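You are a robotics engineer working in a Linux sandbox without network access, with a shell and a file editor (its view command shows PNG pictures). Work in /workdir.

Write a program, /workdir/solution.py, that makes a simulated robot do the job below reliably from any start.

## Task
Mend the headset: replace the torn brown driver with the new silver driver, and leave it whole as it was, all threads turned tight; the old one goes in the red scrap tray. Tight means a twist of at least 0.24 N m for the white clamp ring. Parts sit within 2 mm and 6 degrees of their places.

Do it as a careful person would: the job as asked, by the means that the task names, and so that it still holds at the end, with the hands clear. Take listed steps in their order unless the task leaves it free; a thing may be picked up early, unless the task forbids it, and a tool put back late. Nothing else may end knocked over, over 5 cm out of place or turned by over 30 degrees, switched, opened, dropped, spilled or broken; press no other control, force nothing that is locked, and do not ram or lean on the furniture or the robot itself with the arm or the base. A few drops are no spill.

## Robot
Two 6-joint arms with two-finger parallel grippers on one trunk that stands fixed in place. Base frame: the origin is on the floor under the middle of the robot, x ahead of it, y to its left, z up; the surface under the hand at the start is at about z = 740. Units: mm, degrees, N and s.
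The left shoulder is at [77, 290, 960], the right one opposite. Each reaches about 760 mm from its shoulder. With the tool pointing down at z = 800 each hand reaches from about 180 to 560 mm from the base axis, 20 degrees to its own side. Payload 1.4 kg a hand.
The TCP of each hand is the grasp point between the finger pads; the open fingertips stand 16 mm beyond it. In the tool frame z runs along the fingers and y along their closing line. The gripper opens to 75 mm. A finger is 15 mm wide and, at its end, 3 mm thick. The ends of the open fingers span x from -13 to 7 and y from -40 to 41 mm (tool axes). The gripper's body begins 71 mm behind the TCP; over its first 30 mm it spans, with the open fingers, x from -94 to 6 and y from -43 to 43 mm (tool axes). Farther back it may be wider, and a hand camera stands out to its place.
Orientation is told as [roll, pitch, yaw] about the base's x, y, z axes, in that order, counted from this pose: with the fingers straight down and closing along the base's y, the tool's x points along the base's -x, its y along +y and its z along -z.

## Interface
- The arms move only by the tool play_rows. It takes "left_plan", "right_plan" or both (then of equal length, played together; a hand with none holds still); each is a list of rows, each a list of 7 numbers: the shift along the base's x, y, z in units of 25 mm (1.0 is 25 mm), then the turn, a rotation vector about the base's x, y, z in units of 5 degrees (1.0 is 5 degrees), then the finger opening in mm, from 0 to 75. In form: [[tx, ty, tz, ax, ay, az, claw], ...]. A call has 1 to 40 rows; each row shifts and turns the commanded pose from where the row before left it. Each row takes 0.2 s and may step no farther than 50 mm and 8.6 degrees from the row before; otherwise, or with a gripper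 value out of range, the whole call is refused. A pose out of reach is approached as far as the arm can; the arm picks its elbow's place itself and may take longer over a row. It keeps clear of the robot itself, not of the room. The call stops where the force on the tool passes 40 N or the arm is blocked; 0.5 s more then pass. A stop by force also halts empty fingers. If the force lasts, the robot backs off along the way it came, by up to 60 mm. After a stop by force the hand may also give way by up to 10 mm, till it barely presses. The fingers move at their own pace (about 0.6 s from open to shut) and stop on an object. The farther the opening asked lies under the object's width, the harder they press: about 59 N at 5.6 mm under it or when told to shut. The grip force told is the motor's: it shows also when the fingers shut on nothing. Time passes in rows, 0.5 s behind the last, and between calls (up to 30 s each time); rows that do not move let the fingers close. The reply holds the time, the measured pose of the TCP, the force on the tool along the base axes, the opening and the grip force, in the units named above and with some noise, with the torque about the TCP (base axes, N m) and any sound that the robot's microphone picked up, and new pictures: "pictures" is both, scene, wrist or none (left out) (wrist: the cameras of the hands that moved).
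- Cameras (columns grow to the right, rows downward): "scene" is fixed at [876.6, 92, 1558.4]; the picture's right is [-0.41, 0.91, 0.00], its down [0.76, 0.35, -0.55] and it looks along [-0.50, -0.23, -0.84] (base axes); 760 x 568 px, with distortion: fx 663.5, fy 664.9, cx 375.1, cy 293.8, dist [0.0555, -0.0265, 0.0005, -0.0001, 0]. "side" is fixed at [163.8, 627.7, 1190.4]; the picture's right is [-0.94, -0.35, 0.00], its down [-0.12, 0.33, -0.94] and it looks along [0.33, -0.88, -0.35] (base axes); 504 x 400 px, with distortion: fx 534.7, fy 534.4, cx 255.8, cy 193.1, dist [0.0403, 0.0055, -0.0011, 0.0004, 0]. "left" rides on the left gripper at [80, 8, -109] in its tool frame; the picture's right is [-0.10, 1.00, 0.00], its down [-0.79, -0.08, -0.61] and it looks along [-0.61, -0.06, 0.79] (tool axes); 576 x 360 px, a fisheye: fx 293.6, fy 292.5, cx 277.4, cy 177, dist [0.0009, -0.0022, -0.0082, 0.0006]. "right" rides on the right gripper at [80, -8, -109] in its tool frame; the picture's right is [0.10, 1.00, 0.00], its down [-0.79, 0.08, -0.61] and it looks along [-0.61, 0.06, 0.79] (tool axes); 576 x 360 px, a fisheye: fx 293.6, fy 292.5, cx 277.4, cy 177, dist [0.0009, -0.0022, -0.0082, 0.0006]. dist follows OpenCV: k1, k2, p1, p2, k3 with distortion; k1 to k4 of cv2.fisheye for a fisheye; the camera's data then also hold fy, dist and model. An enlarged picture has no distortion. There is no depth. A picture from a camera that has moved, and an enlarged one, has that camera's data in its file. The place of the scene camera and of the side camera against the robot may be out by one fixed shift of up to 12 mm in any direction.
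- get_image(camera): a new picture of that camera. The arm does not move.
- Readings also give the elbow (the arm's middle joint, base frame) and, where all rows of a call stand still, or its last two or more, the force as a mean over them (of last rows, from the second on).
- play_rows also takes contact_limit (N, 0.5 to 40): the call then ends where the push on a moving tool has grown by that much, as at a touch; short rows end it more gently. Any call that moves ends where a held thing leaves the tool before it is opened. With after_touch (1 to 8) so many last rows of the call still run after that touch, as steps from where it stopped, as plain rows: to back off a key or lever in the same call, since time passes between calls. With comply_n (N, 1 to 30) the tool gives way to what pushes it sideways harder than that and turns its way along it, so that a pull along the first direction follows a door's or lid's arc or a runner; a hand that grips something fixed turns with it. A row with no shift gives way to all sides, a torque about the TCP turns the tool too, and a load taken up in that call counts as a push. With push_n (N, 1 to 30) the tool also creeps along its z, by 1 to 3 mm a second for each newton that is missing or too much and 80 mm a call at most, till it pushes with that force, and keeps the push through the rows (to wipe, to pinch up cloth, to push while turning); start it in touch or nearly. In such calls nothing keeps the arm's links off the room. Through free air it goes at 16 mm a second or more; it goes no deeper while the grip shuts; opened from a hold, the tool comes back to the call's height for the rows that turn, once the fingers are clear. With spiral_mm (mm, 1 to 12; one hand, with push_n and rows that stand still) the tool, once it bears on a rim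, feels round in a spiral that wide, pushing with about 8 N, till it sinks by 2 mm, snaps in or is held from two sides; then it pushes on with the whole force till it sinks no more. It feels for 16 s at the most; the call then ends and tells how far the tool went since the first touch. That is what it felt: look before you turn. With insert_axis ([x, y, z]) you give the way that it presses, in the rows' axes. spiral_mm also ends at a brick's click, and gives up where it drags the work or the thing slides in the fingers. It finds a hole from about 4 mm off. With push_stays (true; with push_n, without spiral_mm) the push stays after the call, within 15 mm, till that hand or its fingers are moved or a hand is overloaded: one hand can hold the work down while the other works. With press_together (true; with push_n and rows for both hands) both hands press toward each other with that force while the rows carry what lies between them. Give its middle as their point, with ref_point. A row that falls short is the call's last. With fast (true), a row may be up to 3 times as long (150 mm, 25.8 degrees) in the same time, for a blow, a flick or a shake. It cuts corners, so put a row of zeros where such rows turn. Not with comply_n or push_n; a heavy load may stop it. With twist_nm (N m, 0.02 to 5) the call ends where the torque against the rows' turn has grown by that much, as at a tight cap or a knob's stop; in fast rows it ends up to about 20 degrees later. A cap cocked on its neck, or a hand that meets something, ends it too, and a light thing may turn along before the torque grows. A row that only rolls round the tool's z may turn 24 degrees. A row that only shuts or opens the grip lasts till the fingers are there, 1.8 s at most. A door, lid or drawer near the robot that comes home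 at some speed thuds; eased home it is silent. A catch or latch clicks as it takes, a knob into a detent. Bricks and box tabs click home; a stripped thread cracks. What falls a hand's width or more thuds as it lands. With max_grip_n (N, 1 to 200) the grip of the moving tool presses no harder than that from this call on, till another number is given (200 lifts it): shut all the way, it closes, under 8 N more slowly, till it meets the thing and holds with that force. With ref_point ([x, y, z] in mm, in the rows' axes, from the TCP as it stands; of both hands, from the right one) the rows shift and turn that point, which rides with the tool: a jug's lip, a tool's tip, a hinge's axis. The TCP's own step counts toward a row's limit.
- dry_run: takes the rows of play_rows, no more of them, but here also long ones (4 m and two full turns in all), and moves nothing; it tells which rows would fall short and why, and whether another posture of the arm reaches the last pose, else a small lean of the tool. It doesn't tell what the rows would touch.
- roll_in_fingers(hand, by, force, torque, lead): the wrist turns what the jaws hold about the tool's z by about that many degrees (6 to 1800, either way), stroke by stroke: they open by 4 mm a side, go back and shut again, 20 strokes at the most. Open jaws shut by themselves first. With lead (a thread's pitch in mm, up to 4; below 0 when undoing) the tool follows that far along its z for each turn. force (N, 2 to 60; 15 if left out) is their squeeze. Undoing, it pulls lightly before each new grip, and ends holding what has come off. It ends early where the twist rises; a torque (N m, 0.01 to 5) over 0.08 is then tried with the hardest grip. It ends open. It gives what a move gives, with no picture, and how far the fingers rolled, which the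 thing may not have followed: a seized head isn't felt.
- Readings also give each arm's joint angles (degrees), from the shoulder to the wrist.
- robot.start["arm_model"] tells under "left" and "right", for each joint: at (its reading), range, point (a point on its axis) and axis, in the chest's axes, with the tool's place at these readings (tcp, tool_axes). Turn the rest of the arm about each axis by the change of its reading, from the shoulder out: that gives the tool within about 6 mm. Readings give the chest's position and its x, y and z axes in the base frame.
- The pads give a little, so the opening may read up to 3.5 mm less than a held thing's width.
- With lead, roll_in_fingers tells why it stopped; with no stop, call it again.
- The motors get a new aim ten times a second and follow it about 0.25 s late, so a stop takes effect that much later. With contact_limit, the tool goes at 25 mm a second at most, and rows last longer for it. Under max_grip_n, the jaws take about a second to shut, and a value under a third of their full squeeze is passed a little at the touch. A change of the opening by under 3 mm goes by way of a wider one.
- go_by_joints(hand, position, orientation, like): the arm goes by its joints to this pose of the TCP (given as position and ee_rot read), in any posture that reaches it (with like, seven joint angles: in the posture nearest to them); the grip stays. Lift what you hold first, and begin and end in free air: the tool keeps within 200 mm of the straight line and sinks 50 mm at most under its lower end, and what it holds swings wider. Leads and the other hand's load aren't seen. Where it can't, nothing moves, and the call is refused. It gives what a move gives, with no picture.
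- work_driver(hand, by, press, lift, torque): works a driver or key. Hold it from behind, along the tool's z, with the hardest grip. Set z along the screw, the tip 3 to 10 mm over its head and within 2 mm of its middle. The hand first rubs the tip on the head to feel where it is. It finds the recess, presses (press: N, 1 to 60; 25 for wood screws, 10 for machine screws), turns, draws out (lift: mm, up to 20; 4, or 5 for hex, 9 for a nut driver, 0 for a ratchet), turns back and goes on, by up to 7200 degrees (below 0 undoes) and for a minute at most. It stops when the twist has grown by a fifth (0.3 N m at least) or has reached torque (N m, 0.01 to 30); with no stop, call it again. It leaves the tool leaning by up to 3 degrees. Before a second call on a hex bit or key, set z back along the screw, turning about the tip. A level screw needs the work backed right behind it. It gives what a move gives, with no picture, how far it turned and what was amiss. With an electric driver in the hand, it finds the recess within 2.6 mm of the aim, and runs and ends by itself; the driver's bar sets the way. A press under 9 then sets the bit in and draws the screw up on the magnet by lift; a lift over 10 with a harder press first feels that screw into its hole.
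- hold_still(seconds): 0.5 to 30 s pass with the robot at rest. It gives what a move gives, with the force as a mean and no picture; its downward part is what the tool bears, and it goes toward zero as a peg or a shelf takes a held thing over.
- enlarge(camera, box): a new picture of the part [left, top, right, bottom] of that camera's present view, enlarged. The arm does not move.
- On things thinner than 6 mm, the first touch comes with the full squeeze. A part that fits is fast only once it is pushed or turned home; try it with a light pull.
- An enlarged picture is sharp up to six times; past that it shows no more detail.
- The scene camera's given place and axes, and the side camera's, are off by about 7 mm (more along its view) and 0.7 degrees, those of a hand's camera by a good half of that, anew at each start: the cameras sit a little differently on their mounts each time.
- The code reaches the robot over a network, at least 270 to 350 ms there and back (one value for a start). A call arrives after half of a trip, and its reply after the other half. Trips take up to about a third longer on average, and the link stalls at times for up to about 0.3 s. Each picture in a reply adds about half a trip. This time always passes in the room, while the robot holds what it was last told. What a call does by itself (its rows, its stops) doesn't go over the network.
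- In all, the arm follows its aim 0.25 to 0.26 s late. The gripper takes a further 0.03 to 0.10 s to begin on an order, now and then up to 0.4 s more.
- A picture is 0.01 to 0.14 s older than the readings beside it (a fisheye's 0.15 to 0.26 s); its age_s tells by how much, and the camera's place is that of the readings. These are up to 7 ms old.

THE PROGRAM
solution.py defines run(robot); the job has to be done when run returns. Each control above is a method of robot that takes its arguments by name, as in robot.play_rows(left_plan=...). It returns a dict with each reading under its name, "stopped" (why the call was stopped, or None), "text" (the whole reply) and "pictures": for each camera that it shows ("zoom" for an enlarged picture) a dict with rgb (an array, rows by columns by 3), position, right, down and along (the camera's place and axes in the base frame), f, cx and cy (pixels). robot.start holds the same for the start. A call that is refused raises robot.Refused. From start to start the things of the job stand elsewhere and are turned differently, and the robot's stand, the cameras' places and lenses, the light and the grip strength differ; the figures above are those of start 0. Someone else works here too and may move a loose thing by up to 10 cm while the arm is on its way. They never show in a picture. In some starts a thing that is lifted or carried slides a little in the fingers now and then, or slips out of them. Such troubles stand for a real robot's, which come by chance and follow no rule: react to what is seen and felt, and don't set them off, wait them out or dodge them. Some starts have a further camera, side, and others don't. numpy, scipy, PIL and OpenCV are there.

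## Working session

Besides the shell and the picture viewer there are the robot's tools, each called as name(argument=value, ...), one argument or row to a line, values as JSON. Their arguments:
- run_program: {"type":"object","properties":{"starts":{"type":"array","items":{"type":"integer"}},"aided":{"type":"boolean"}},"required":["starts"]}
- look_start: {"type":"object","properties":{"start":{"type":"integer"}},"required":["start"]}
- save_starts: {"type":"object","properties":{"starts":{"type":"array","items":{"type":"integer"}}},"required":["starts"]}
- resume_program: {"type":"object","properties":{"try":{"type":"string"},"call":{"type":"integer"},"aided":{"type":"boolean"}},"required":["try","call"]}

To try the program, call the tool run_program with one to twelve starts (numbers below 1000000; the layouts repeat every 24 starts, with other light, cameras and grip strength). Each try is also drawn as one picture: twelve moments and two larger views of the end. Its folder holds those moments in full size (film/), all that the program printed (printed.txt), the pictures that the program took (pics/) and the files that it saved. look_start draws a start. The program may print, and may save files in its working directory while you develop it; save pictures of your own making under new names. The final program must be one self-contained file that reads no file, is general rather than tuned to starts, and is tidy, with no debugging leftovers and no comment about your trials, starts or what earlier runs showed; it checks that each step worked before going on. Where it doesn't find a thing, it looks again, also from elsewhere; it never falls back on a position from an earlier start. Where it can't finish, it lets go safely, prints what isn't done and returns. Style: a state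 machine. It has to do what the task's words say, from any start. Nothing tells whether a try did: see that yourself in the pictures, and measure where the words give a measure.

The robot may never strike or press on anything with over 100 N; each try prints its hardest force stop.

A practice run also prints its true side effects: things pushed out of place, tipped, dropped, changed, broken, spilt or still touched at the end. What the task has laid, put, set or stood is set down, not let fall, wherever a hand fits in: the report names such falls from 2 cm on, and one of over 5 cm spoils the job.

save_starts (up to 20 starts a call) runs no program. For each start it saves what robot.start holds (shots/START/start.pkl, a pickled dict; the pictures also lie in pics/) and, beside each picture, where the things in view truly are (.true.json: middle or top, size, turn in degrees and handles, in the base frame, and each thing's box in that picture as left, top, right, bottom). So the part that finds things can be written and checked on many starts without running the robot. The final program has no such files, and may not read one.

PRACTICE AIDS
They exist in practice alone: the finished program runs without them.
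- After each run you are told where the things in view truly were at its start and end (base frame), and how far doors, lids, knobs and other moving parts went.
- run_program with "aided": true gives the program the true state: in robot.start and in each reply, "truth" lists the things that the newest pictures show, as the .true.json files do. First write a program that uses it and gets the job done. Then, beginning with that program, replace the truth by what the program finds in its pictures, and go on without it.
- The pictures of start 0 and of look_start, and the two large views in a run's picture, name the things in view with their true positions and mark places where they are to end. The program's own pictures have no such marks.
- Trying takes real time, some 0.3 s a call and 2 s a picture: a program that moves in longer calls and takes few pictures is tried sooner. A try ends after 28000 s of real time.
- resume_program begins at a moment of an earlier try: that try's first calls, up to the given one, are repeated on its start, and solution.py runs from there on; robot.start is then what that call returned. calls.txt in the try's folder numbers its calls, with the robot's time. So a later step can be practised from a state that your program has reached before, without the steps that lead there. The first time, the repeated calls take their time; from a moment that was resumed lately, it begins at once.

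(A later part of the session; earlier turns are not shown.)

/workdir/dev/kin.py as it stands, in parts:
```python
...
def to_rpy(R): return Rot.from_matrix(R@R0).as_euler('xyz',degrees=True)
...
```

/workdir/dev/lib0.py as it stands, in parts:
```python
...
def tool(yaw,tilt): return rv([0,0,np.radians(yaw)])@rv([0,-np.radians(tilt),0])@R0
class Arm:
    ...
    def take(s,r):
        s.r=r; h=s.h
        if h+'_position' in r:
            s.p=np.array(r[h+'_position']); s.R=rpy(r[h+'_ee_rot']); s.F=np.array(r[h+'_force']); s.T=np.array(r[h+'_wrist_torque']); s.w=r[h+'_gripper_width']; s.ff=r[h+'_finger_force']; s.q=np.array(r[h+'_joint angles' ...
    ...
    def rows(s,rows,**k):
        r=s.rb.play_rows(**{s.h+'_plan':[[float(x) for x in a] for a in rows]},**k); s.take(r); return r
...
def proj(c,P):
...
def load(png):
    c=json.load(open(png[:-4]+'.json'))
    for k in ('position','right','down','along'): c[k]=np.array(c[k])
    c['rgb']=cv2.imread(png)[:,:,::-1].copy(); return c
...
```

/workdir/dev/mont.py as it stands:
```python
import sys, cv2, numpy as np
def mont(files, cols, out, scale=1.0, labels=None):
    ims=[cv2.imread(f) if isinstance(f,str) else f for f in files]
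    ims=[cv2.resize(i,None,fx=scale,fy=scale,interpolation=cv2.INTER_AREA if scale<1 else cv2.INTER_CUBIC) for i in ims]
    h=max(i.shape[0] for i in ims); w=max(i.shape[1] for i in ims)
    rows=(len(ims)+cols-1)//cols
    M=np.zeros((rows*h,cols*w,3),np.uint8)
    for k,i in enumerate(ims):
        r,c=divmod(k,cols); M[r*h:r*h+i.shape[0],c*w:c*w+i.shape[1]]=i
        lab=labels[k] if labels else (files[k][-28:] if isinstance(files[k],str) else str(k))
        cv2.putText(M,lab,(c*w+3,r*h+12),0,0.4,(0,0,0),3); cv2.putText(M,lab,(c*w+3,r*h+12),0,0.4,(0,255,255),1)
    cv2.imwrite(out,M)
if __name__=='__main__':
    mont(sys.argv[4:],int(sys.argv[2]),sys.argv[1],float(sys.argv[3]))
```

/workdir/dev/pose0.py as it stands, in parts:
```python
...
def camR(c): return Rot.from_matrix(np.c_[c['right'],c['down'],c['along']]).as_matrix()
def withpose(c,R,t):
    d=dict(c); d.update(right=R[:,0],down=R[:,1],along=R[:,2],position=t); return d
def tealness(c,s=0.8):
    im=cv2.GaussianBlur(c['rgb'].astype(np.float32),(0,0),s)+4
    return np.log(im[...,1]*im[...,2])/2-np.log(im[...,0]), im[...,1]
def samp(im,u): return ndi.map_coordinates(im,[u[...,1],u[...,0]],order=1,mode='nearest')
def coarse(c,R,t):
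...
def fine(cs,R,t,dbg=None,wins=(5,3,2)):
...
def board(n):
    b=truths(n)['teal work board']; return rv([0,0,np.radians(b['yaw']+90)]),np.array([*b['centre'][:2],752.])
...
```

run_program(
  starts=[0],
)

```text
start 0: the program ran to its end; ended at 22 s after 14 calls; force stops 0; side effects: none; picture: runs/005_start0/film.png
truly, at the start (base frame, mm): new silver driver middle [424.0, -84.0, 760.0], turned -74.0 degrees; copper grille middle [497.0, 95.0, 789.0], turned -90.0 degrees; white clamp ring middle [497.0, 95.0, 787.0], turned -90.0 degrees; grey ear pad middle [497.0, 95.0, 793.0], turned -90.0 degrees; torn brown driver middle [497.0, 95.0, 783.0], turned -90.0 degrees; scrap top [395.0, -215.0, 756.0], turned -90.0 degrees; one-ear headset middle [437.0, 97.0, 768.0], turned -90.0 degrees; red scrap tray middle [395.0, -215.0, 763.0], turned -90.0 degrees; teal work board middle [435.0, 65.0, 756.0], turned -90.0 degrees
truly, at the end (base frame, mm): new silver driver middle [424.0, -84.0, 760.0], turned -74.0 degrees; copper grille middle [497.0, 95.0, 789.0], turned -90.0 degrees; white clamp ring middle [497.0, 95.0, 787.0], turned -90.0 degrees; grey ear pad middle [497.0, 95.0, 793.0], turned -90.0 degrees; torn brown driver middle [497.0, 95.0, 783.0], turned -90.0 degrees; scrap top [395.0, -215.0, 756.0], turned -90.0 degrees; teal work board middle [435.0, 65.0, 756.0], turned -90.0 degrees; one-ear headset middle [437.0, 97.0, 768.0], turned -90.0 degrees; red scrap tray middle [395.0, -215.0, 763.0], turned -90.0 degrees; headset leaflet middle [783.0, -31.0, 873.0], turned -80.0 degrees
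go         t=3.4 left p=[377.4 288.  830.1] rpy=[0.2 0.4 0.2] err=[-2.6 -2.   0.1] [0.2 0.4 0.2] F=[-1.7 -0.7 -0.1] T=[ 0.01  0.03 -0.02] w=74.9 ff=0.0 stop=None
go         t=5.1 left p=[377.4 288.  830.1] rpy=[0.2 0.4 0.2] err=[-2.6 -2.   0.1] [0.2 0.4 0.2] F=[-1.5  0.5  1.7] T=[0.01 0.06 0.03] w=74.9 ff=0.1 stop=None
go         t=8.3 left p=[378.  288.8 830. ] rpy=[0.  0.3 0.3] err=[-2.  -1.2  0. ] [-0.   0.3  0.3] F=[-1.9 -0.9  0.6] T=[ 0.01 -0.03  0.04] w=50.1 ff=0.0 stop=None
go         t=11.6 left p=[378.  289.1 829.5] rpy=[0.1 0.4 0.1] err=[-2.  -0.9 -0.5] [0.1 0.4 0.1] F=[-2.4  0.2  1. ] T=[0.   0.   0.06] w=25.1 ff=0.0 stop=None
go         t=15.6 left p=[399.8 131.3 861.4] rpy=[-0.5 -0.3 -0.1] err=[-0.2  1.3  1.4] [-0.5 -0.3 -0.1] F=[-3.6  2.3  0.5] T=[-0.06 -0.03 -0.06] w=40.0 ff=0.1 stop=None
go         t=20.9 right p=[399.4 -13.  802.3] rpy=[  0.2 -24.5  89.2] err=[-0.6 -3.   2.3] [-0.5   0.19 -0.72] F=[-1.5 -1.4  0.9] T=[-0.01  0.03 -0.05] w=75.0 ff=0.1 stop=None
```

```bash
cd /workdir/runs/005*; ls pics | tr '\n' ' '; python3 ../../dev/mont.py ../../dev/m.png 4 0.7 tip75_-1.png tip75_1.png tip25_-1.png tip25_1.png prof.png prof_side.png $(ls pics/*right.png | tail -1) $(ls pics/*left.png | tail -1)
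```

```text
000_left.json 000_left.png 000_right.json 000_right.png 000_scene.json 000_scene.png 000_side.json 000_side.png 002_left.json 002_left.png 004_zoom.json 004_zoom.png 005_zoom.json 005_zoom.png 006_left.json 006_left.png 007_zoom.json 007_zoom.png 008_zoom.json 008_zoom.png 009_left.json 009_left.png 011_zoom.json 011_zoom.png 012_zoom.json 012_zoom.png 013_left.json 013_left.png 014_right.json 014_right.png 016_zoom.json 016_zoom.png 017_zoom.json 017_zoom.png 
```

View /workdir/dev/m.png

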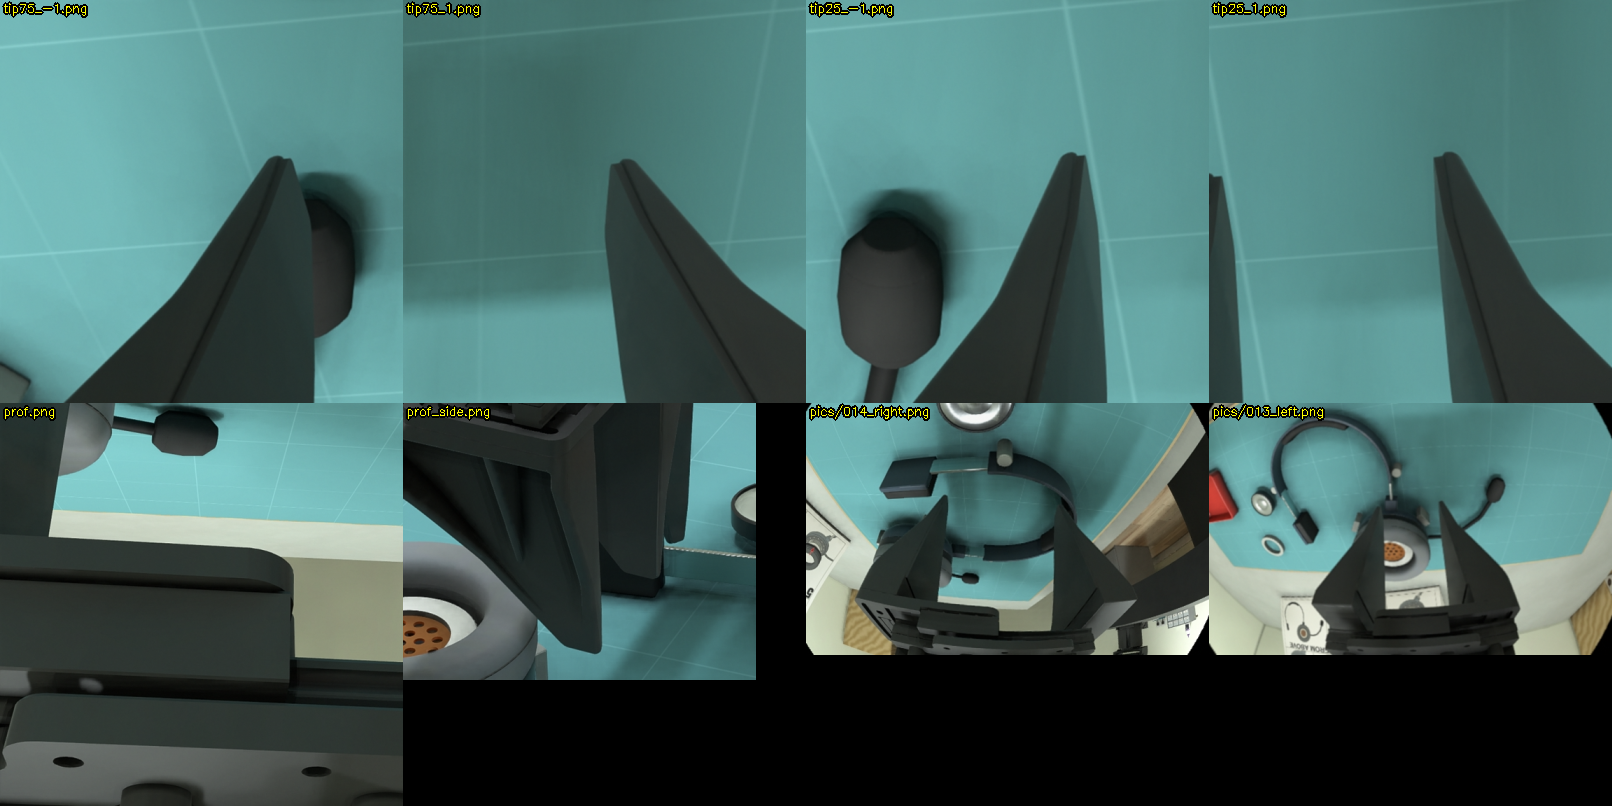

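```bash
cd /workdir; python3 - <<'E'
import sys; sys.path.insert(0,'dev')
from pose0 import *
from mont import mont
import pickle
# nominal camera in tool frame from start readings
for hand in ('left','right'):
    A=[];T=[]
    for n in range(40):
        s=pickle.load(open(f'shots/{n}/start.pkl','rb')); c=s['pictures'][hand]; R=rpy(s[hand+'_ee_rot'])
        A.append(Rot.from_matrix(R.T@camR(c)).as_rotvec()); T.append(R.T@(c['position']-s[hand+'_position']))
    print(hand,np.mean(T,0),np.std(T,0),np.degrees(np.std(A,0)),'\n',Rot.from_rotvec(np.mean(A,0)).as_matrix().round(4).tolist())
    print([ (pickle.load(open(f'shots/{n}/start.pkl','rb'))['pictures'][hand]['f'],pickle.load(open(f'shots/{n}/start.pkl','rb'))['pictures'][hand]['rgb'].shape) for n in range(6)])
ims=[]
for k,w,s in ((4,74.9,-1),(5,74.9,1),(7,50.1,-1),(8,50.1,1),(11,25.1,-1),(12,25.1,1)):
    c=load(f'runs/005_start0/pics/{k:03d}_zoom.png'); v,g=tealness(c)
    m=(g<80).astype(np.uint8); cs,_=cv2.findContours(m,cv2.RETR_EXTERNAL,cv2.CHAIN_APPROX_NONE)
    cc=max(cs,key=cv2.contourArea); ap=cv2.approxPolyDP(cc,1.3,True)[:,0]
    print(k,w,s,ap.tolist())
E
```

```text
left [  80.09    7.81 -109.67] [0.36 0.31 0.24] [0.05 0.07 0.05] 
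 [[-0.0973, -0.787, -0.6092], [0.9953, -0.0769, -0.0596], [0.0001, -0.6122, 0.7907]]
[(293.6, (360, 576, 3)), (293.6, (360, 576, 3)), (293.6, (360, 576, 3)), (293.6, (360, 576, 3)), (293.6, (360, 576, 3)), (293.6, (360, 576, 3))]
right [  80.09   -7.89 -109.03] [0.57 0.53 0.22] [0.06 0.06 0.06] 
 [[0.0975, -0.7869, -0.6093], [0.9952, 0.0772, 0.0595], [0.0002, -0.6122, 0.7907]]
[(293.6, (360, 576, 3)), (293.6, (360, 576, 3)), (293.6, (360, 576, 3)), (293.6, (360, 576, 3)), (293.6, (360, 576, 3)), (293.6, (360, 576, 3))]
4 74.9 -1 [[516, 286], [490, 257], [482, 253], [454, 248], [444, 248], [427, 257], [421, 247], [414, 227], [404, 227], [398, 223], [385, 227], [255, 414], [93, 575], [447, 575], [448, 484], [451, 481], [457, 480], [468, 474], [495, 452], [502, 436], [506, 401], [508, 396], [515, 390], [519, 379], [523, 336], [520, 328], [523, 321]]
5 74.9 1 [[298, 235], [293, 272], [289, 343], [312, 528], [320, 575], [575, 575], [575, 472], [566, 467], [488, 408], [468, 388], [332, 232], [325, 228], [314, 228], [306, 234]]
7 50.1 -1 [[406, 221], [396, 221], [390, 217], [376, 221], [344, 273], [328, 260], [296, 252], [286, 252], [278, 256], [250, 278], [243, 293], [240, 305], [222, 321], [214, 334], [208, 401], [214, 450], [220, 465], [120, 575], [439, 575], [438, 500], [430, 321], [411, 235]]
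8 50.1 1 [[309, 229], [306, 332], [333, 575], [575, 575], [575, 496], [494, 428], [471, 405], [345, 229], [340, 224], [333, 221], [326, 221], [319, 227]]
11 25.1 -1 [[397, 223], [387, 223], [382, 219], [375, 219], [365, 225], [274, 423], [252, 454], [155, 575], [427, 575], [427, 538], [423, 476], [421, 468], [422, 463], [419, 461], [421, 458], [417, 455], [418, 448], [414, 436], [415, 425], [411, 420], [411, 401], [409, 400], [409, 393], [407, 391], [409, 389], [406, 380], [409, 377], [407, 377], [406, 368], [404, 366], [403, 356], [406, 350], [403, 348], [404, 344], [402, 340], [404, 338], [402, 326], [404, 325], [401, 323], [400, 313], [397, 312], [397, 306], [399, 304], [396, 283], [392, 280], [396, 252]]
12 25.1 1 [[322, 225], [327, 270], [337, 324], [339, 414], [341, 416], [340, 434], [342, 440], [341, 448], [344, 461], [344, 475], [353, 490], [352, 494], [357, 498], [352, 505], [355, 505], [356, 509], [352, 511], [352, 522], [349, 524], [350, 526], [348, 528], [350, 532], [346, 535], [347, 547], [349, 545], [351, 548], [348, 553], [351, 551], [353, 554], [351, 557], [353, 561], [351, 575], [575, 575], [575, 526], [475, 427], [461, 410], [357, 225], [348, 218], [337, 218], [331, 224]]
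```

```bash
cd /workdir; cat > dev/fing.py <<'E'
from pose0 import *
CAMR={'left':Rot.from_matrix([[-0.0974,-0.787,-0.6092],[0.9953,-0.077,-0.0596],[0,-0.6122,0.7907]]).as_matrix(),
      'right':Rot.from_matrix([[0.0974,-0.787,-0.6092],[0.9953,0.077,0.0596],[0,-0.6122,0.7907]]).as_matrix()}
CAMT={'left':np.array([80,8,-109.3]),'right':np.array([80,-8,-109.3])}
def edgepts(c,Rc,tc,V,w,win,step=1.0):
    """V: list of (a,b,sign) segments for +y finger; returns observations"""
    g=cv2.GaussianBlur(c['rgb'].astype(np.float32)@np.float32([.3,.5,.2]),(0,0),0.6); cc=withpose(c,Rc,tc); obs=[]
    H,W=g.shape
    for s in (-1,1):
        for i,(a,b) in enumerate(V):
            n_=int(np.linalg.norm(b-a)/step); f=np.linspace(.1,.9,max(n_,3))
            P=(a+f[:,None]*(b-a)+[0,w/2,0])*[1,s,1]; u=proj(cc,P); d=proj(cc,P+(b-a)*[1,s,1]*.01)-u
            n=np.c_[-d[:,1],d[:,0]]/np.linalg.norm(d,axis=1)[:,None]*-s
            o=np.arange(-win,win+.01,.25); U=u[:,None]+o[None,:,None]*n[:,None]
            gr=samp(g,U+.75*n[:,None])-samp(g,U-.75*n[:,None]); j=gr.argmax(1); k=np.arange(len(j))
            ue=u+o[j][:,None]*n
            ok=(j>0)&(j<len(o)-1)&(samp(g,ue+3*n)>1.8*samp(g,ue-3*n))&(u>4).all(1)&(u<[W-5,H-5]).all(1)
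            obs.append((s,i,f[ok],ue[ok],n[ok]))
    return obs
E
python3 - <<'E'
import sys; sys.path.insert(0,'dev')
from fing import *
from mont import mont
pics={k:(load(f'runs/005_start0/pics/{k:03d}_zoom.png'),w,s) for k,w,s in ((4,74.9,-1),(5,74.9,1),(7,50.1,-1),(8,50.1,1),(11,25.1,-1),(12,25.1,1))}
F={'tip':{4:(414,227),5:(299,235),7:(406,221),8:(309,229),11:(397,223),12:(322,225)},
   'far':{5:(289,335),7:(430,321),8:(306,332)},
   'kink':{4:(255,414),5:(488,408),8:(471,405),11:(274,423),12:(461,410)},
   'otip':{4:(385,227),5:(332,232),7:(376,221),8:(345,229),11:(365,225),12:(357,225)}}
names=list(F)
def f(x):
    Rc=rv(x[1:4])@CAMR['left']; tc=CAMT['left']+[0,x[0],0]; r=[]
    for i,nm in enumerate(names):
        for k,u in F[nm].items():
            c,w,s=pics[k]; r+=list(proj(withpose(c,Rc,tc),(x[4+3*i:7+3*i]+[0,w/2,0])*[1,s,1])[0]-u)
    return np.r_[r,x[1:4]/0.005,x[5]/0.1,x[8]/0.1]
sol=least_squares(f,np.r_[0,0,0,0,np.tile([5,0,10.],4)]); print(sol.x[0],np.degrees(sol.x[1:4]),'\n',sol.x[4:].reshape(-1,3),sol.fun)
E
```

```text
-3.3865601576063207 [ 0.63 -0.    0.53] 
 [[  7.36   0.     9.71]
 [ -3.23  -0.02   9.94]
 [  8.06   7.15 -16.96]
 [  7.07   2.87  10.19]] [-0.42 -1.29  0.19  1.13  0.56 -0.51  1.16  0.52  1.33 -0.94  0.51  0.74  0.06  0.79  0.18 -1.99  0.57  1.12 -1.69  0.07 -3.64 -3.58  3.36  2.7   1.    0.63 -0.44  0.12 -0.43  1.28 -0.92  1.46 -0.83
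  2.26 -1.13 -2.31  0.05  0.    0.35 -2.19  2.21 -0.    1.85  0.04 -0.17]
```

```bash
cd /workdir; cat >> dev/fing.py <<'E'
def segs(p):
    tip,far,kink,otip,farup,kinkup=[np.array(a) for a in p]
    return [(kinkup,kink),(kink,otip),(tip,far),(far,farup)]
def fitcam(cs,hand,V,x=None,wins=(12,6,3,2),ret=False):
    x=np.zeros(6) if x is None else x
    for win in wins:
        obs=[(c,w,edgepts(c,rv(x[:3])@CAMR[hand],CAMT[hand]+x[3:],V,w,win*c['f']/293)) for c,w in cs]
        def f(x,V=V):
            r=[]
            for c,w,ob in obs:
                cc=withpose(c,rv(x[:3])@CAMR[hand],CAMT[hand]+x[3:])
                for s,i,fr,u,n in ob:
                    if len(fr): a,b=V[i]; r.append(((proj(cc,(a+fr[:,None]*(b-a)+[0,w/2,0])*[1,s,1])-u)*n).sum(1)/(c['f']/293)**.5)
            r=np.concatenate(r)/(0.15*win)
            return np.r_[np.sign(r)*np.sqrt(np.log1p(r**2)),x[:3]/0.003,x[3:]/5]
        sol=least_squares(f,x,x_scale=[.01]*3+[1]*3); x=sol.x
    return (x,f,obs) if ret else (x,(len(sol.fun),int((np.abs(sol.fun)<1).sum())))
E
python3 - <<'E'
import sys; sys.path.insert(0,'dev')
from fing import *
from mont import mont
import pickle
cs=[(load(f'runs/005_start0/pics/{k:03d}_zoom.png'),w) for k,w in ((4,74.9),(5,74.9),(7,50.1),(8,50.1),(11,25.1),(12,25.1))]
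cs+=[(load(f'runs/005_start0/pics/{k:03d}_left.png'),w) for k,w in ((2,74.9),(6,50.1),(9,25.1))]
p=np.array([[7.36,0,9.7],[-3.2,0,9.9],[8,7.1,-17],[7,2.9,10],[-26,0.5,-20],[8,18,-37]])
x=np.array([0.011,0,0.009,0,-3.4,0])
for wins in ((3,),(2,),(1,),(1,)):
    _,f,obs=fitcam(cs,'left',segs(p),x,wins,ret=True)
    p0=p.copy()
    def g(z):
        xx=np.r_[z[:3],0,z[3],0]; pp=z[4:].reshape(-1,3)
        return np.r_[f(xx,segs(pp)),((pp-p0)/1.).ravel(),pp[0,1]/.01]
    sol=least_squares(g,np.r_[x[:3],x[4],p.ravel()]); z=sol.x; x=np.r_[z[:3],0,z[3],0]; p=z[4:].reshape(-1,3)
    print(np.degrees(x[:3]),x[3:],p.round(2).tolist(),len(sol.fun),(np.abs(sol.fun)<1).sum())
X=[]
for n in range(40):
    s=pickle.load(open(f'shots/{n}/start.pkl','rb'))
    for hand in ('left','right'):
        xx,q=fitcam([(s['pictures'][hand],s[hand+'_gripper_width'])],hand,segs(p),wins=(20,12,6,3,2)); X.append(np.r_[np.degrees(xx[:3]),xx[3:],q])
X=np.array(X); print(X[:16]); print(np.mean(X[::2],0),np.mean(X[1::2],0),np.std(X,0),X[:,-1].min(),X.min(0),X.max(0))
E
```

```text
[ 0.04 -0.06 -0.  ] [ 0.   -5.49  0.  ] [[7.37, -0.0, 9.95], [-3.2, -0.26, 9.99], [8.31, 7.44, -16.86], [7.1, 3.04, 10.03], [-26.0, 0.5, -20.0], [8.29, 18.29, -36.84]] 47 39
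[ 0.02 -0.03  0.  ] [ 0.   -5.53  0.  ] [[7.38, -0.0, 10.13], [-3.2, -0.23, 9.98], [8.33, 7.39, -16.79], [7.19, 3.16, 10.05], [-26.0, 0.5, -20.0], [8.48, 18.48, -36.74]] 44 36
[ 0.02 -0.01  0.01] [ 0.   -5.59  0.  ] [[7.39, -0.0, 10.26], [-3.2, -0.18, 9.96], [8.36, 7.38, -16.75], [7.25, 3.24, 10.06], [-26.0, 0.5, -20.0], [8.52, 18.51, -36.72]] 39 35
[ 0.01 -0.    0.01] [ 0.   -5.54  0.  ] [[7.39, -0.0, 10.28], [-3.2, -0.26, 9.99], [8.4, 7.38, -16.71], [7.21, 3.18, 10.06], [-26.0, 0.5, -20.0], [8.49, 18.48, -36.74]] 39 35Traceback (most recent call last):
  File "<stdin>", line 21, in <module>
  File "/workdir/dev/fing.py", line 35, in fitcam
    sol=least_squares(f,x,x_scale=[.01]*3+[1]*3); x=sol.x
    return func(*args, **kwargs)
    vector_fun = VectorFunction(
        fun_wrapped,
    ...<6 lines>...
        workers=workers
    )
    self._update_fun()
    ~~~~~~~~~~~~~~~~^^
    self.f = self.fun_wrapped(xp_copy(self.x))
             ~~~~~~~~~~~~~~~~^^^^^^^^^^^^^^^^^
    return np.atleast_1d(self.fun(x))
                         ~~~~~~~~^^^
    return self.f(x, *self.args, **self.kwargs)
           ~~~~~~^^^^^^^^^^^^^^^^^^^^^^^^^^^^^^
  File "/workdir/dev/fing.py", line 33, in f
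    r=np.concatenate(r)/(0.15*win)
      ~~~~~~~~~~~~~~^^^
ValueError: need at least one array to concatenate
```

```bash
cd /workdir; sed -i 's/\[:,None\]\*-s$/[:,None]*s/' dev/fing.py; cat > dev/t1.py <<'E'
import sys; sys.path.insert(0,'dev')
from fing import *
from mont import mont
import pickle
cs=[(load(f'runs/005_start0/pics/{k:03d}_zoom.png'),w) for k,w in ((4,74.9),(5,74.9),(7,50.1),(8,50.1),(11,25.1),(12,25.1))]
cs+=[(load(f'runs/005_start0/pics/{k:03d}_left.png'),w) for k,w in ((2,74.9),(6,50.1),(9,25.1))]
p=np.array([[7.36,0,9.7],[-3.2,0,9.9],[8,7.1,-17],[7,2.9,10],[-26,0.5,-20],[8,18,-37]])
x=np.array([0.011,0,0.009,0,-3.4,0])
for wins in ((3,),(2,),(1,),(1,)):
    _,f,obs=fitcam(cs,'left',segs(p),x,wins,ret=True)
    p0=p.copy()
    def g(z):
        xx=np.r_[z[:3],0,z[3],0]; pp=z[4:].reshape(-1,3)
        return np.r_[f(xx,segs(pp)),((pp-p0)/1.).ravel(),pp[0,1]/.01]
    sol=least_squares(g,np.r_[x[:3],x[4],p.ravel()]); z=sol.x; x=np.r_[z[:3],0,z[3],0]; p=z[4:].reshape(-1,3)
    print(np.degrees(x[:3]),x[3:],p.round(2).tolist(),len(sol.fun),(np.abs(sol.fun)<1).sum())
X=[]
for n in range(40):
    s=pickle.load(open(f'shots/{n}/start.pkl','rb'))
    for hand in ('left','right'):
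        try: xx,q=fitcam([(s['pictures'][hand],s[hand+'_gripper_width'])],hand,segs(p),wins=(20,12,6,3,2))
        except Exception as e: print(n,hand,e); continue
        X.append(np.r_[np.degrees(xx[:3]),xx[3:],q])
X=np.array(X); print(X[:12]); print(np.mean(X[::2],0),np.mean(X[1::2],0),np.std(X,0),X[:,-1].min(),X.min(0),X.max(0),sep='\n')
E
python3 dev/t1.py
```

```text
[0.64 0.04 0.63] [ 0.   -3.13  0.  ] [[7.37, -0.0, 10.81], [-4.43, -0.15, 10.38], [7.8, 7.48, -16.95], [7.44, 2.88, 10.03], [-26.87, 0.04, -19.37], [7.9, 16.19, -38.04]] 873 726
[ 0.69 -0.01  0.7 ] [ 0.   -2.94  0.  ] [[7.71, -0.0, 10.8], [-4.36, -0.13, 10.17], [7.62, 7.5, -16.85], [7.45, 2.82, 10.05], [-27.71, 0.02, -18.76], [8.05, 16.01, -38.15]] 917 618
[ 0.74 -0.05  0.82] [ 0.   -2.67  0.  ] [[8.06, -0.0, 10.9], [-3.86, -0.14, 10.15], [7.66, 7.44, -17.01], [7.61, 2.64, 9.95], [-28.51, 0.02, -18.27], [8.28, 15.72, -38.22]] 874 452
[ 0.73 -0.04  0.81] [ 0.   -2.69  0.  ] [[8.41, -0.0, 10.95], [-3.75, -0.15, 10.08], [7.66, 7.46, -16.95], [7.63, 2.66, 9.95], [-28.67, 0.03, -18.12], [8.34, 15.7, -38.23]] 842 380
[[  0.26   0.15   0.05  -0.59  -4.7    0.67 180.   144.  ]
 [ -0.    -0.26   0.03  -4.97  -0.74   2.71 189.   162.  ]
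 [ -0.28   0.12   0.13  -4.69  -0.61  -3.3  193.   160.  ]
 [  0.1   -0.25  -0.19  -1.13  -0.83  -4.09 197.   160.  ]
 [ -0.35   0.04   0.05  -3.73   3.73  -5.18 188.   152.  ]
 [  0.2   -0.09  -0.07  -5.84  -1.22  -0.61 152.   126.  ]
 [  0.04  -0.06  -0.06   4.49   2.3   -6.13 201.   178.  ]
 [ -0.04   0.16   0.02  -0.99  -2.7   -7.4  157.   139.  ]
 [ -0.19  -0.03   0.13   2.62  -1.32  -3.57 202.   169.  ]
 [ -0.06  -0.26   0.26   0.53   0.    -5.54 180.   152.  ]
 [ -0.45   0.03   0.22  -7.29   0.15   5.91 195.   166.  ]
 [ -0.39   0.07   0.01  -5.13   4.49  -2.31 190.   166.  ]]
[ -0.1    0.07   0.04   0.41  -0.54  -3.88 193.38 165.8 ]
[ -0.07   0.07   0.01   0.43   0.83  -3.76 179.5  151.18]
[ 0.22  0.17  0.15  3.59  2.44  3.85 12.31 12.57]
126.0
[ -0.64  -0.26  -0.38  -7.29  -6.87 -11.94 152.   126.  ]
[  0.48   0.66   0.36   8.38   4.74   8.4  202.   181.  ]
```

```bash
cd /workdir; cat > dev/t1.py <<'E'
import sys; sys.path.insert(0,'dev')
from fing import *
from mont import mont
cz=[(load(f'runs/005_start0/pics/{k:03d}_zoom.png'),w) for k,w in ((4,74.9),(5,74.9),(7,50.1),(8,50.1),(11,25.1),(12,25.1))]
cf=[(load(f'runs/005_start0/pics/{k:03d}_left.png'),w) for k,w in ((2,74.9),(6,50.1),(9,25.1))]
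for cs in (cz,cf):
  p=np.array([[7.36,0,9.7],[-3.2,0,9.9],[8,7.1,-17],[7,2.9,10],[-26,0.5,-20],[8,18,-37]])
  x=np.array([0.011,0,0.009,0,-3.4,0])
  for wins in ((3,),(2,),(1,),(1,)):
    _,f,obs=fitcam(cs,'left',segs(p),x,wins,ret=True)
    p0=p.copy()
    def g(z):
        xx=np.r_[z[:3],0,z[3],0]; pp=z[4:].reshape(-1,3)
        return np.r_[f(xx,segs(pp)),((pp-p0)/.3).ravel(),pp[0,1]/.01]
    sol=least_squares(g,np.r_[x[:3],x[4],p.ravel()]); z=sol.x; x=np.r_[z[:3],0,z[3],0]; p=z[4:].reshape(-1,3)
  print(np.degrees(x[:3]),x[3:],p.round(2).tolist(),len(sol.fun),(np.abs(sol.fun)<1).sum())
  V=segs(p)
  for c,w,ob in obs:
    cc=withpose(c,rv(x[:3])@CAMR['left'],CAMT['left']+x[3:]); out=[]
    for s,i,fr,u,n in ob:
        if len(fr)>2:
            a,b=V[i]; r=((proj(cc,(a+fr[:,None]*(b-a)+[0,w/2,0])*[1,s,1])-u)*n).sum(1)*293/c['f']; out.append(f"{s}/{i}:{np.median(r[:len(r)//2]):.2f},{np.median(r[len(r)//2:]):.2f}")
    print(w,round(c['f']),c['cx'],c['cy'],*out)
E
python3 dev/t1.py
```

```text
[ 0.7  -0.02  0.71] [ 0.   -2.94  0.  ] [[7.39, -0.01, 10.68], [-3.74, -0.06, 10.46], [7.64, 7.5, -16.94], [7.44, 2.83, 10.0], [-28.13, -0.13, -18.37], [7.99, 16.02, -38.02]] 396 337
74.9 1565 776.4 365.0 -1/0:0.03,-0.03 -1/1:0.05,-0.02 -1/2:0.13,0.12 -1/3:-0.09,0.07
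74.9 1561 -180.1 447.5 1/0:-0.06,-0.07 1/1:-0.03,-0.02 1/3:0.04,-0.02
50.1 1640 645.4 378.7 -1/0:-0.02,-0.02 -1/1:0.09,0.02 -1/2:0.02,0.04 -1/3:0.01,-0.02
50.1 1642 -42.7 438.9 1/0:0.12,0.12 1/1:0.11,0.15 1/3:-0.08,-0.05
25.1 1685 495.2 397.4 -1/0:0.00,0.01 -1/1:0.00,0.00 -1/2:-0.04,-0.02 -1/3:-0.00,0.04
25.1 1690 114.5 427.8 -1/2:-0.03,-0.04 -1/3:0.00,-0.00 1/0:-0.01,0.02 1/1:-0.04,-0.00 1/3:0.00,0.03
[0.61 0.16 0.64] [ 0.   -2.99  0.  ] [[7.34, 0.0, 10.26], [-5.3, -0.02, 10.52], [8.29, 7.37, -17.04], [7.86, 2.87, 10.02], [-27.71, 0.57, -18.69], [8.1, 16.24, -37.93]] 555 312
74.9 294 277.4 177.0 -1/0:0.02,0.01 -1/1:0.01,0.02 -1/2:-0.19,0.04 -1/3:-0.01,-0.01 1/0:0.00,-0.00 1/1:-0.01,-0.12 1/2:-0.00,-0.04 1/3:0.26,0.01
50.1 294 277.4 177.0 -1/0:-0.01,-0.00 -1/1:0.27,0.02 -1/2:-0.02,-0.05 -1/3:-0.02,-0.03 1/0:-0.01,0.01 1/1:-0.00,0.13 1/2:0.29,0.02 1/3:-0.27,-0.03
25.1 294 277.4 177.0 -1/0:-0.03,-0.02 -1/1:-0.02,0.00 -1/2:0.01,0.16 -1/3:-0.04,0.20 1/0:-0.03,0.02 1/1:0.00,-0.00 1/2:0.23,0.44 1/3:-0.29,-0.05
```

```bash
cd /workdir; cat > dev/lib1.py <<'E'
from fing import *
import fing
FP=np.array([[7.39,0,10.68],[-3.74,0,10.46],[7.64,7.5,-16.94],[7.44,2.83,10.0],[-28.13,0,-18.37],[7.99,16.02,-38.02]])+[-0.4,0,4.0]
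TIP=np.array([1.5,0,14.5])
CUP=np.array([62.,30,0])
def rvd(R): return np.degrees(Rot.from_matrix(R).as_rotvec())
class Hand(Arm):
    """dev hand: p,R read (base); bp,bR true in board frame; the controlled point is the middle of the finger ends"""
    def __init__(s,robot,hand,Rb,O,state=None):
        super().__init__(robot,hand); s.Rb=Rb; s.O=O; s.log=[]
        s.Rm=CAMR[hand]; s.tm=CAMT[hand].copy(); s.dR=np.eye(3); s.dp=np.zeros(3); s.first=True
        if state: s.__dict__.update(state)
    def state(s): return {k:getattr(s,k) for k in ('Rm','tm','dR','dp','first','cp','cR','claw')}
    def save(s,name): pickle.dump(s.state(),open(name+'_'+s.h+'.pkl','wb')); print('SAVED',name,'t',s.r.get('t'))
    @property
    def bR(s): return s.Rb.T@s.dR@s.R
    @property
    def tip(s): return s.Rb.T@(s.p+s.R@TIP+s.dp-s.O)
    def campose(s): return s.bR@s.Rm, s.tip+s.bR@(s.tm-TIP)
    def calib(s):
        r=s.rb.get_image(camera=s.h); c=r['pictures'][s.h]; w=s.w
        x,q=fitcam([(c,w)],s.h,segs(FP),wins=(20,12,6,3,2)); cs=[]
        for sg in (-1,1):
            cc=withpose(c,rv(x[:3])@CAMR[s.h],CAMT[s.h]+x[3:])
            cs.append((zoom(s.rb,s.h,cc,np.array([2,sg*(w/2+3),-3.]),55),w))
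        x,q=fitcam(cs,s.h,segs(FP),x,wins=(2,1,1)); s.Rm=rv(x[:3])@CAMR[s.h]; s.tm=CAMT[s.h]+x[3:]
        print('calib',s.h,np.degrees(x[:3]),x[3:],q)
    def look(s,tag='look',c=None):
        if c is None:
            r=s.rb.get_image(camera=s.h); s.take(r); c=r['pictures'][s.h]
        old=s.tip; R,t=s.campose()
        if s.first: R,t=coarse(c,R,t); s.first=False
        else: R,t,q=fine([c],R,t,wins=(12,8))
        R,t,q=fine([c],R,t)
        bR=R@s.Rm.T; tip=t-bR@(s.tm-TIP)
        s.dR=s.Rb@bR@s.R.T; s.dp=s.Rb@tip+s.O-(s.p+s.R@TIP); s.c=withpose(c,R,t)
        print(f"{tag:10s} t={s.r.get('t')} tip={tip} rpy={to_rpy(bR)} jump={tip-old} dp={s.dp} dR={rvd(s.dR)} n={q[:2]} sd={q[3]}")
        s.log.append((s.q,s.p,s.R,tip,bR,s.F)); return s.c
    def zoom(s,P,half,name=None):
        R,t=s.campose(); z=zoom(s.rb,s.h,withpose(s.c,R,t),np.array(P,float),half,name); z=withpose(z,R,t)
        if name: pickle.dump(z,open(name+'.pkl','wb'))
        return z
    def want(s,tip,bR):
        R=s.dR.T@s.Rb@bR; return s.Rb@tip+s.O-s.dp-R@TIP,R
    def to(s,tip,bR=None,**k):
        if bR is not None: s.gR=bR
        s.gp=np.array(tip,float); k.setdefault('still',2); return s.go(*s.want(s.gp,s.gR),**k)
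    def shake(s,amp=1.0,**k):
        K=Kin(s.rb.start0 if hasattr(s.rb,'start0') else pickle.load(open('/workdir/shots/0/start.pkl','rb')),s.h); q=s.q[K.idx]; J=K.fk(q)[2]
        v=J@np.radians(np.array([0.45,0.6,-0.7,1.0,1.0,1.0])*amp); rows=[]; last=0
        for a in (1,-.85,.7,-.55,.4,-.25,0):
            d=v*(a-last); last=a; rows+=[[*(d[:3]/25),*(np.degrees(d[3:])/5),s.claw],[0,0,0,0,0,0,s.claw]]
        s.rows(rows,**k); s.show('shake')
    def fix(s,tip=None,bR=None,tol=0.5,n=6):
        if tip is not None: s.gp=np.array(tip,float)
        if bR is not None: s.gR=bR
        for i in range(n):
            p,R=s.want(s.gp,s.gR); e=s.gp-s.tip
            if np.linalg.norm(e)<tol: break
            s.go(s.cp+s.Rb@e,R,still=1,tag='fix')
        print('fixed',s.tip,'e',s.gp-s.tip)
    def show(s,tag=''):
        print(f"{tag:10s} t={s.r.get('t')} tip={s.tip.round(1)} rpy={to_rpy(s.bR).round(1)} err={(s.p-s.cp).round(1)} {rvd(s.R@s.cR.T).round(1)} F={s.F} T={s.T} w={s.w} ff={s.ff}", s.r['stopped'] or '', s.r.get('sound') or '')
    def tr(s,names=('pad','ring','grille','torn','headset')):
        r=s.rb.get_image(camera='scene')
        print('   truth',[(n,(s.Rb.T@(np.array(t['centre'])-s.O)).round(0).tolist(),t['yaw'],t['tilt']) for t in r['truth'] for n in names if n in t['name'] and 'leaflet' not in t['name']])
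E
cat > solution.py <<'E'
import sys; sys.path.insert(0,'/workdir/dev')
from lib1 import *
def run(robot):
    Rb,O=board(0); L=Hand(robot,'left',Rb,O); S=robot.start['pictures']
    L.look(c=robot.start['pictures']['left'])
    L.to([-50,240,70],tool(0,12)); L.calib(); L.look()
    L.shake(); L.look()
    L.to([-50,240,15],claw=45); L.look(); L.shake(); L.look()
    L.fix([-50,240,10]); L.look()
    r=L.by([0,0,-25],contact_limit=5,step=2); print(r['text'],list(r)); L.look()
    L.by([0,0,0],still=3); L.by([0,0,-3],still=3); L.look(); L.by([0,0,-3],still=3); L.look()
    L.by([0,0,40],still=3); L.look()
    L.to([-20,150,100],claw=40)
    yaw=-25; side=rv([0,0,np.radians(yaw)])@[0,1,0]
    g=CUP+side*38
    L.to(g+[0,0,80],tool(yaw,12)); L.look(); L.shake(); L.look()
    L.to(g+[0,0,62]); L.look(); L.fix(); L.look(); L.zoom(CUP+[0,0,45],130,'a')
    L.to(g+[0,0,44],step=5); L.look(); L.fix(); L.look()
    L.go(claw=0,still=5); L.look(); L.zoom(CUP+[0,0,45],130,'b'); L.tr(); L.save('grip')
    for i in range(6):
        r=L.by([0,0,4],still=2,step=2); L.look(); L.tr()
    print(r['text'])
    zoom(robot,'side',S['side'],O+CUP+[0,0,50],45,'c')
E
```

```text
(no output)
```

run_program(
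  starts=[0],
  aided=true,
)

```text
start 0: the program crashed; ended at 7 s after 5 calls; force stops 0; side effects: none; picture: runs/006_start0/film.png
truly, at the start (base frame, mm): new silver driver middle [424.0, -84.0, 760.0], turned -74.0 degrees; copper grille middle [497.0, 95.0, 789.0], turned -90.0 degrees; white clamp ring middle [497.0, 95.0, 787.0], turned -90.0 degrees; grey ear pad middle [497.0, 95.0, 793.0], turned -90.0 degrees; torn brown driver middle [497.0, 95.0, 783.0], turned -90.0 degrees; scrap top [395.0, -215.0, 756.0], turned -90.0 degrees; one-ear headset middle [437.0, 97.0, 768.0], turned -90.0 degrees; red scrap tray middle [395.0, -215.0, 763.0], turned -90.0 degrees; teal work board middle [435.0, 65.0, 756.0], turned -90.0 degrees
truly, at the end (base frame, mm): new silver driver middle [424.0, -84.0, 760.0], turned -74.0 degrees; copper grille middle [497.0, 95.0, 789.0], turned -90.0 degrees; white clamp ring middle [497.0, 95.0, 787.0], turned -90.0 degrees; grey ear pad middle [497.0, 95.0, 793.0], turned -90.0 degrees; torn brown driver middle [497.0, 95.0, 783.0], turned -90.0 degrees; scrap top [395.0, -215.0, 756.0], turned -90.0 degrees; one-ear headset middle [437.0, 97.0, 768.0], turned -90.0 degrees; red scrap tray middle [395.0, -215.0, 763.0], turned -90.0 degrees; teal work board middle [435.0, 65.0, 756.0], turned -90.0 degrees
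look       t=0.0 tip=[-133.88   61.51  205.98] rpy=[-2.75 -2.05 -0.92] jump=[ -0.68 -11.17  -5.12] dp=[ -0.68 -11.17  -5.12] dR=[-2.27 -2.02 -0.66] n=(588, 443) sd=[0.25 0.21 0.18]
go         t=4.0 tip=[-49.5 239.   71.6] rpy=[  0.1 -12.3   0.4] err=[ 0.4 -1.1  1.5] [ 0.1 -0.3  0.4] F=[-0.3 -0.8  0.4] T=[ 0.02  0.03 -0.02] w=74.9 ff=0.0  
calib left [ 0.54 -0.1   0.42] [-0.24 -3.73  3.98] (196, 144)
look       t=None tip=[-47.33 249.04  79.21] rpy=[  1.39 -12.88   0.1 ] jump=[ 2.14 10.09  7.65] dp=[ 1.46 -1.08  2.53] dR=[-0.97 -2.58 -0.71] n=(375, 307) sd=[0.11 0.13 0.11]
Traceback (most recent call last):
  File "solution.py", line 7, in run
    L.shake(); L.look()
    ~~~~~~~^^
  File "/workdir/dev/lib1.py", line 49, in shake
    K=Kin(s.rb.start0 if hasattr(s.rb,'start0') else pickle.load(open('/workdir/shots/0/start.pkl','rb')),s.h); q=s.q[K.idx]; J=K.fk(q)[2]
  File "/workdir/dev/kin.py", line 9, in __init__
    m=start['arm_model'][hand]; s.idx=[0,1,3,4,5,6]
      ~~~~~^^^^^^^^^^^^^
TypeError: 'function' object is not subscriptable
```

```bash
cd /workdir/runs/006*; cat printed.txt; python3 ../../dev/mont.py ../../dev/m.png 3 0.8 a.png b.png c.png
```

```text
look       t=0.0 tip=[-133.88   61.51  205.98] rpy=[-2.75 -2.05 -0.92] jump=[ -0.68 -11.17  -5.12] dp=[ -0.68 -11.17  -5.12] dR=[-2.27 -2.02 -0.66] n=(588, 443) sd=[0.25 0.21 0.18]
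go         t=4.0 tip=[-49.5 239.   71.6] rpy=[  0.1 -12.3   0.4] err=[ 0.4 -1.1  1.5] [ 0.1 -0.3  0.4] F=[-0.3 -0.8  0.4] T=[ 0.02  0.03 -0.02] w=74.9 ff=0.0  
calib left [ 0.54 -0.1   0.42] [-0.24 -3.73  3.98] (196, 144)
look       t=None tip=[-47.33 249.04  79.21] rpy=[  1.39 -12.88   0.1 ] jump=[ 2.14 10.09  7.65] dp=[ 1.46 -1.08  2.53] dR=[-0.97 -2.58 -0.71] n=(375, 307) sd=[0.11 0.13 0.11]
Traceback (most recent call last):
  File "solution.py", line 7, in run
    L.shake(); L.look()
    ~~~~~~~^^
  File "/workdir/dev/lib1.py", line 49, in shake
    K=Kin(s.rb.start0 if hasattr(s.rb,'start0') else pickle.load(open('/workdir/shots/0/start.pkl','rb')),s.h); q=s.q[K.idx]; J=K.fk(q)[2]
  File "/workdir/dev/kin.py", line 9, in __init__
    m=start['arm_model'][hand]; s.idx=[0,1,3,4,5,6]
      ~~~~~^^^^^^^^^^^^^
TypeError: 'function' object is not subscriptable[ WARN:0@0.031] global loadsave.cpp:275 findDecoder imread_('a.png'): can't open/read file: check file path/integrity
[ WARN:0@0.031] global loadsave.cpp:275 findDecoder imread_('b.png'): can't open/read file: check file path/integrity
[ WARN:0@0.031] global loadsave.cpp:275 findDecoder imread_('c.png'): can't open/read file: check file path/integrity
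Traceback (most recent call last):
  File "/workdir/runs/006_start0/../../dev/mont.py", line 14, in <module>
    mont(sys.argv[4:],int(sys.argv[2]),sys.argv[1],float(sys.argv[3]))
    ~~~~^^^^^^^^^^^^^^^^^^^^^^^^^^^^^^^^^^^^^^^^^^^^^^^^^^^^^^^^^^^^^^
  File "/workdir/runs/006_start0/../../dev/mont.py", line 4, in mont
    ims=[cv2.resize(i,None,fx=scale,fy=scale,interpolation=cv2.INTER_AREA if scale<1 else cv2.INTER_CUBIC) for i in ims]
         ~~~~~~~~~~^^^^^^^^^^^^^^^^^^^^^^^^^^^^^^^^^^^^^^^^^^^^^^^^^^^^^^^^^^^^^^^^^^^^^^^^^^^^^^^^^^^^^^^
cv2.error: OpenCV(4.12.0) /io/opencv/modules/imgproc/src/resize.cpp:4208: error: (-215:Assertion failed) !ssize.empty() in function 'resize'
```

View /workdir/dev/m.png

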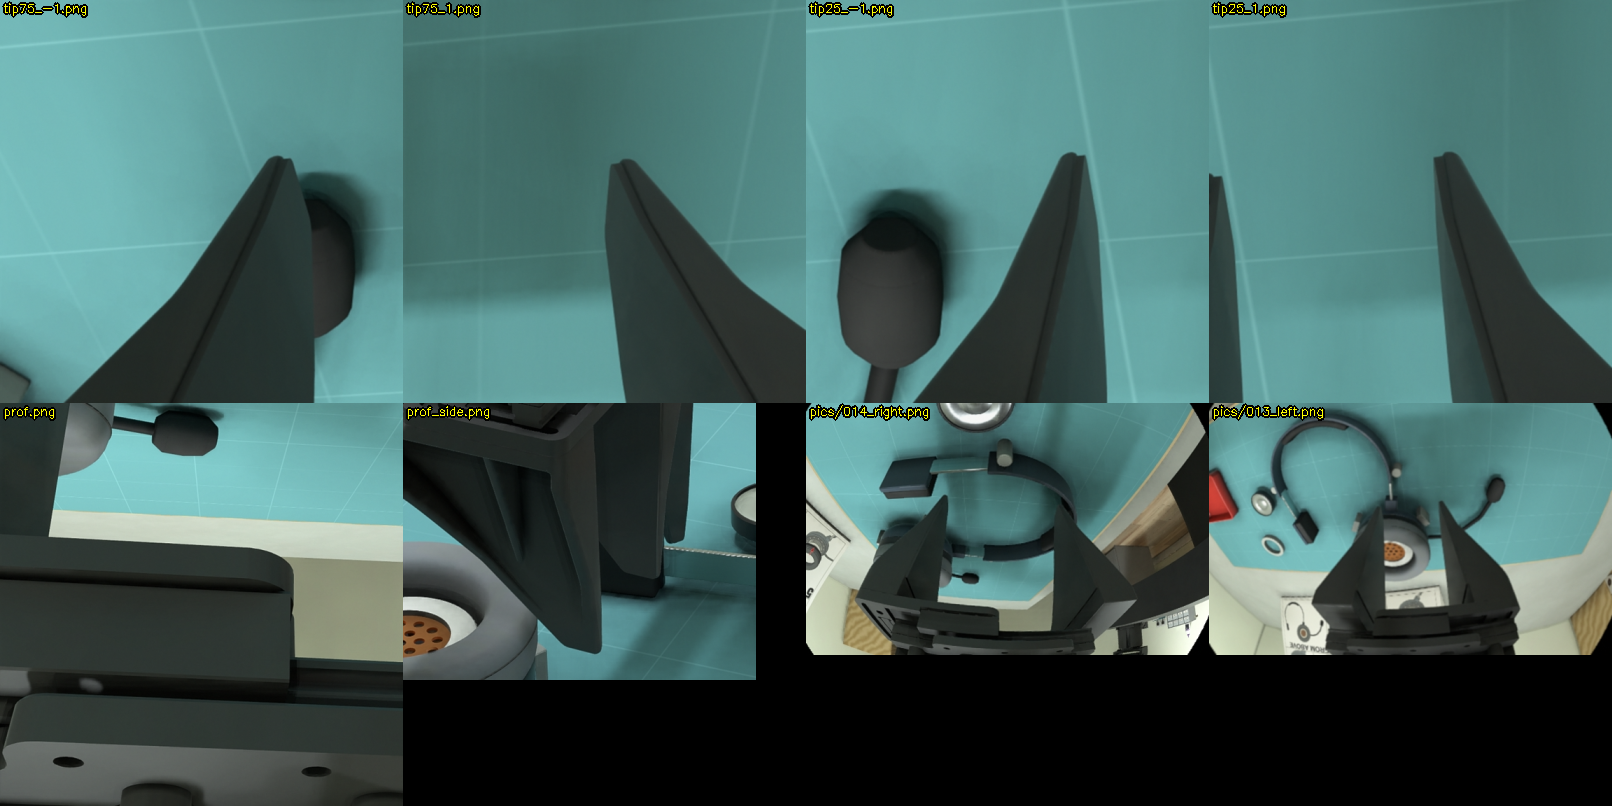

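```bash
cd /workdir; python3 - <<'E'
s=open('dev/lib1.py').read()
s=s.replace("s.rb.start0 if hasattr(s.rb,'start0') else pickle","pickle")
s=s.replace("r=s.rb.get_image(camera=s.h); s.take(r); c=r['pictures'][s.h]\n        old","r=s.rows([[0,0,0,0,0,0,s.claw]],pictures='wrist'); c=r['pictures'][s.h]\n        old")
open('dev/lib1.py','w').write(s)
E
cat > dev/last.sh <<'E'
#!/bin/bash
# usage: last.sh cols scale files...
cd $(ls -d /workdir/runs/* | tail -1); rm -f /workdir/dev/m.png; c=$1; s=$2; shift; shift
python3 /workdir/dev/mont.py /workdir/dev/m.png $c $s $(ls $@ 2>/dev/null) 2>&1 | tail -1
E
chmod +x dev/last.sh
```

```text
(no output)
```

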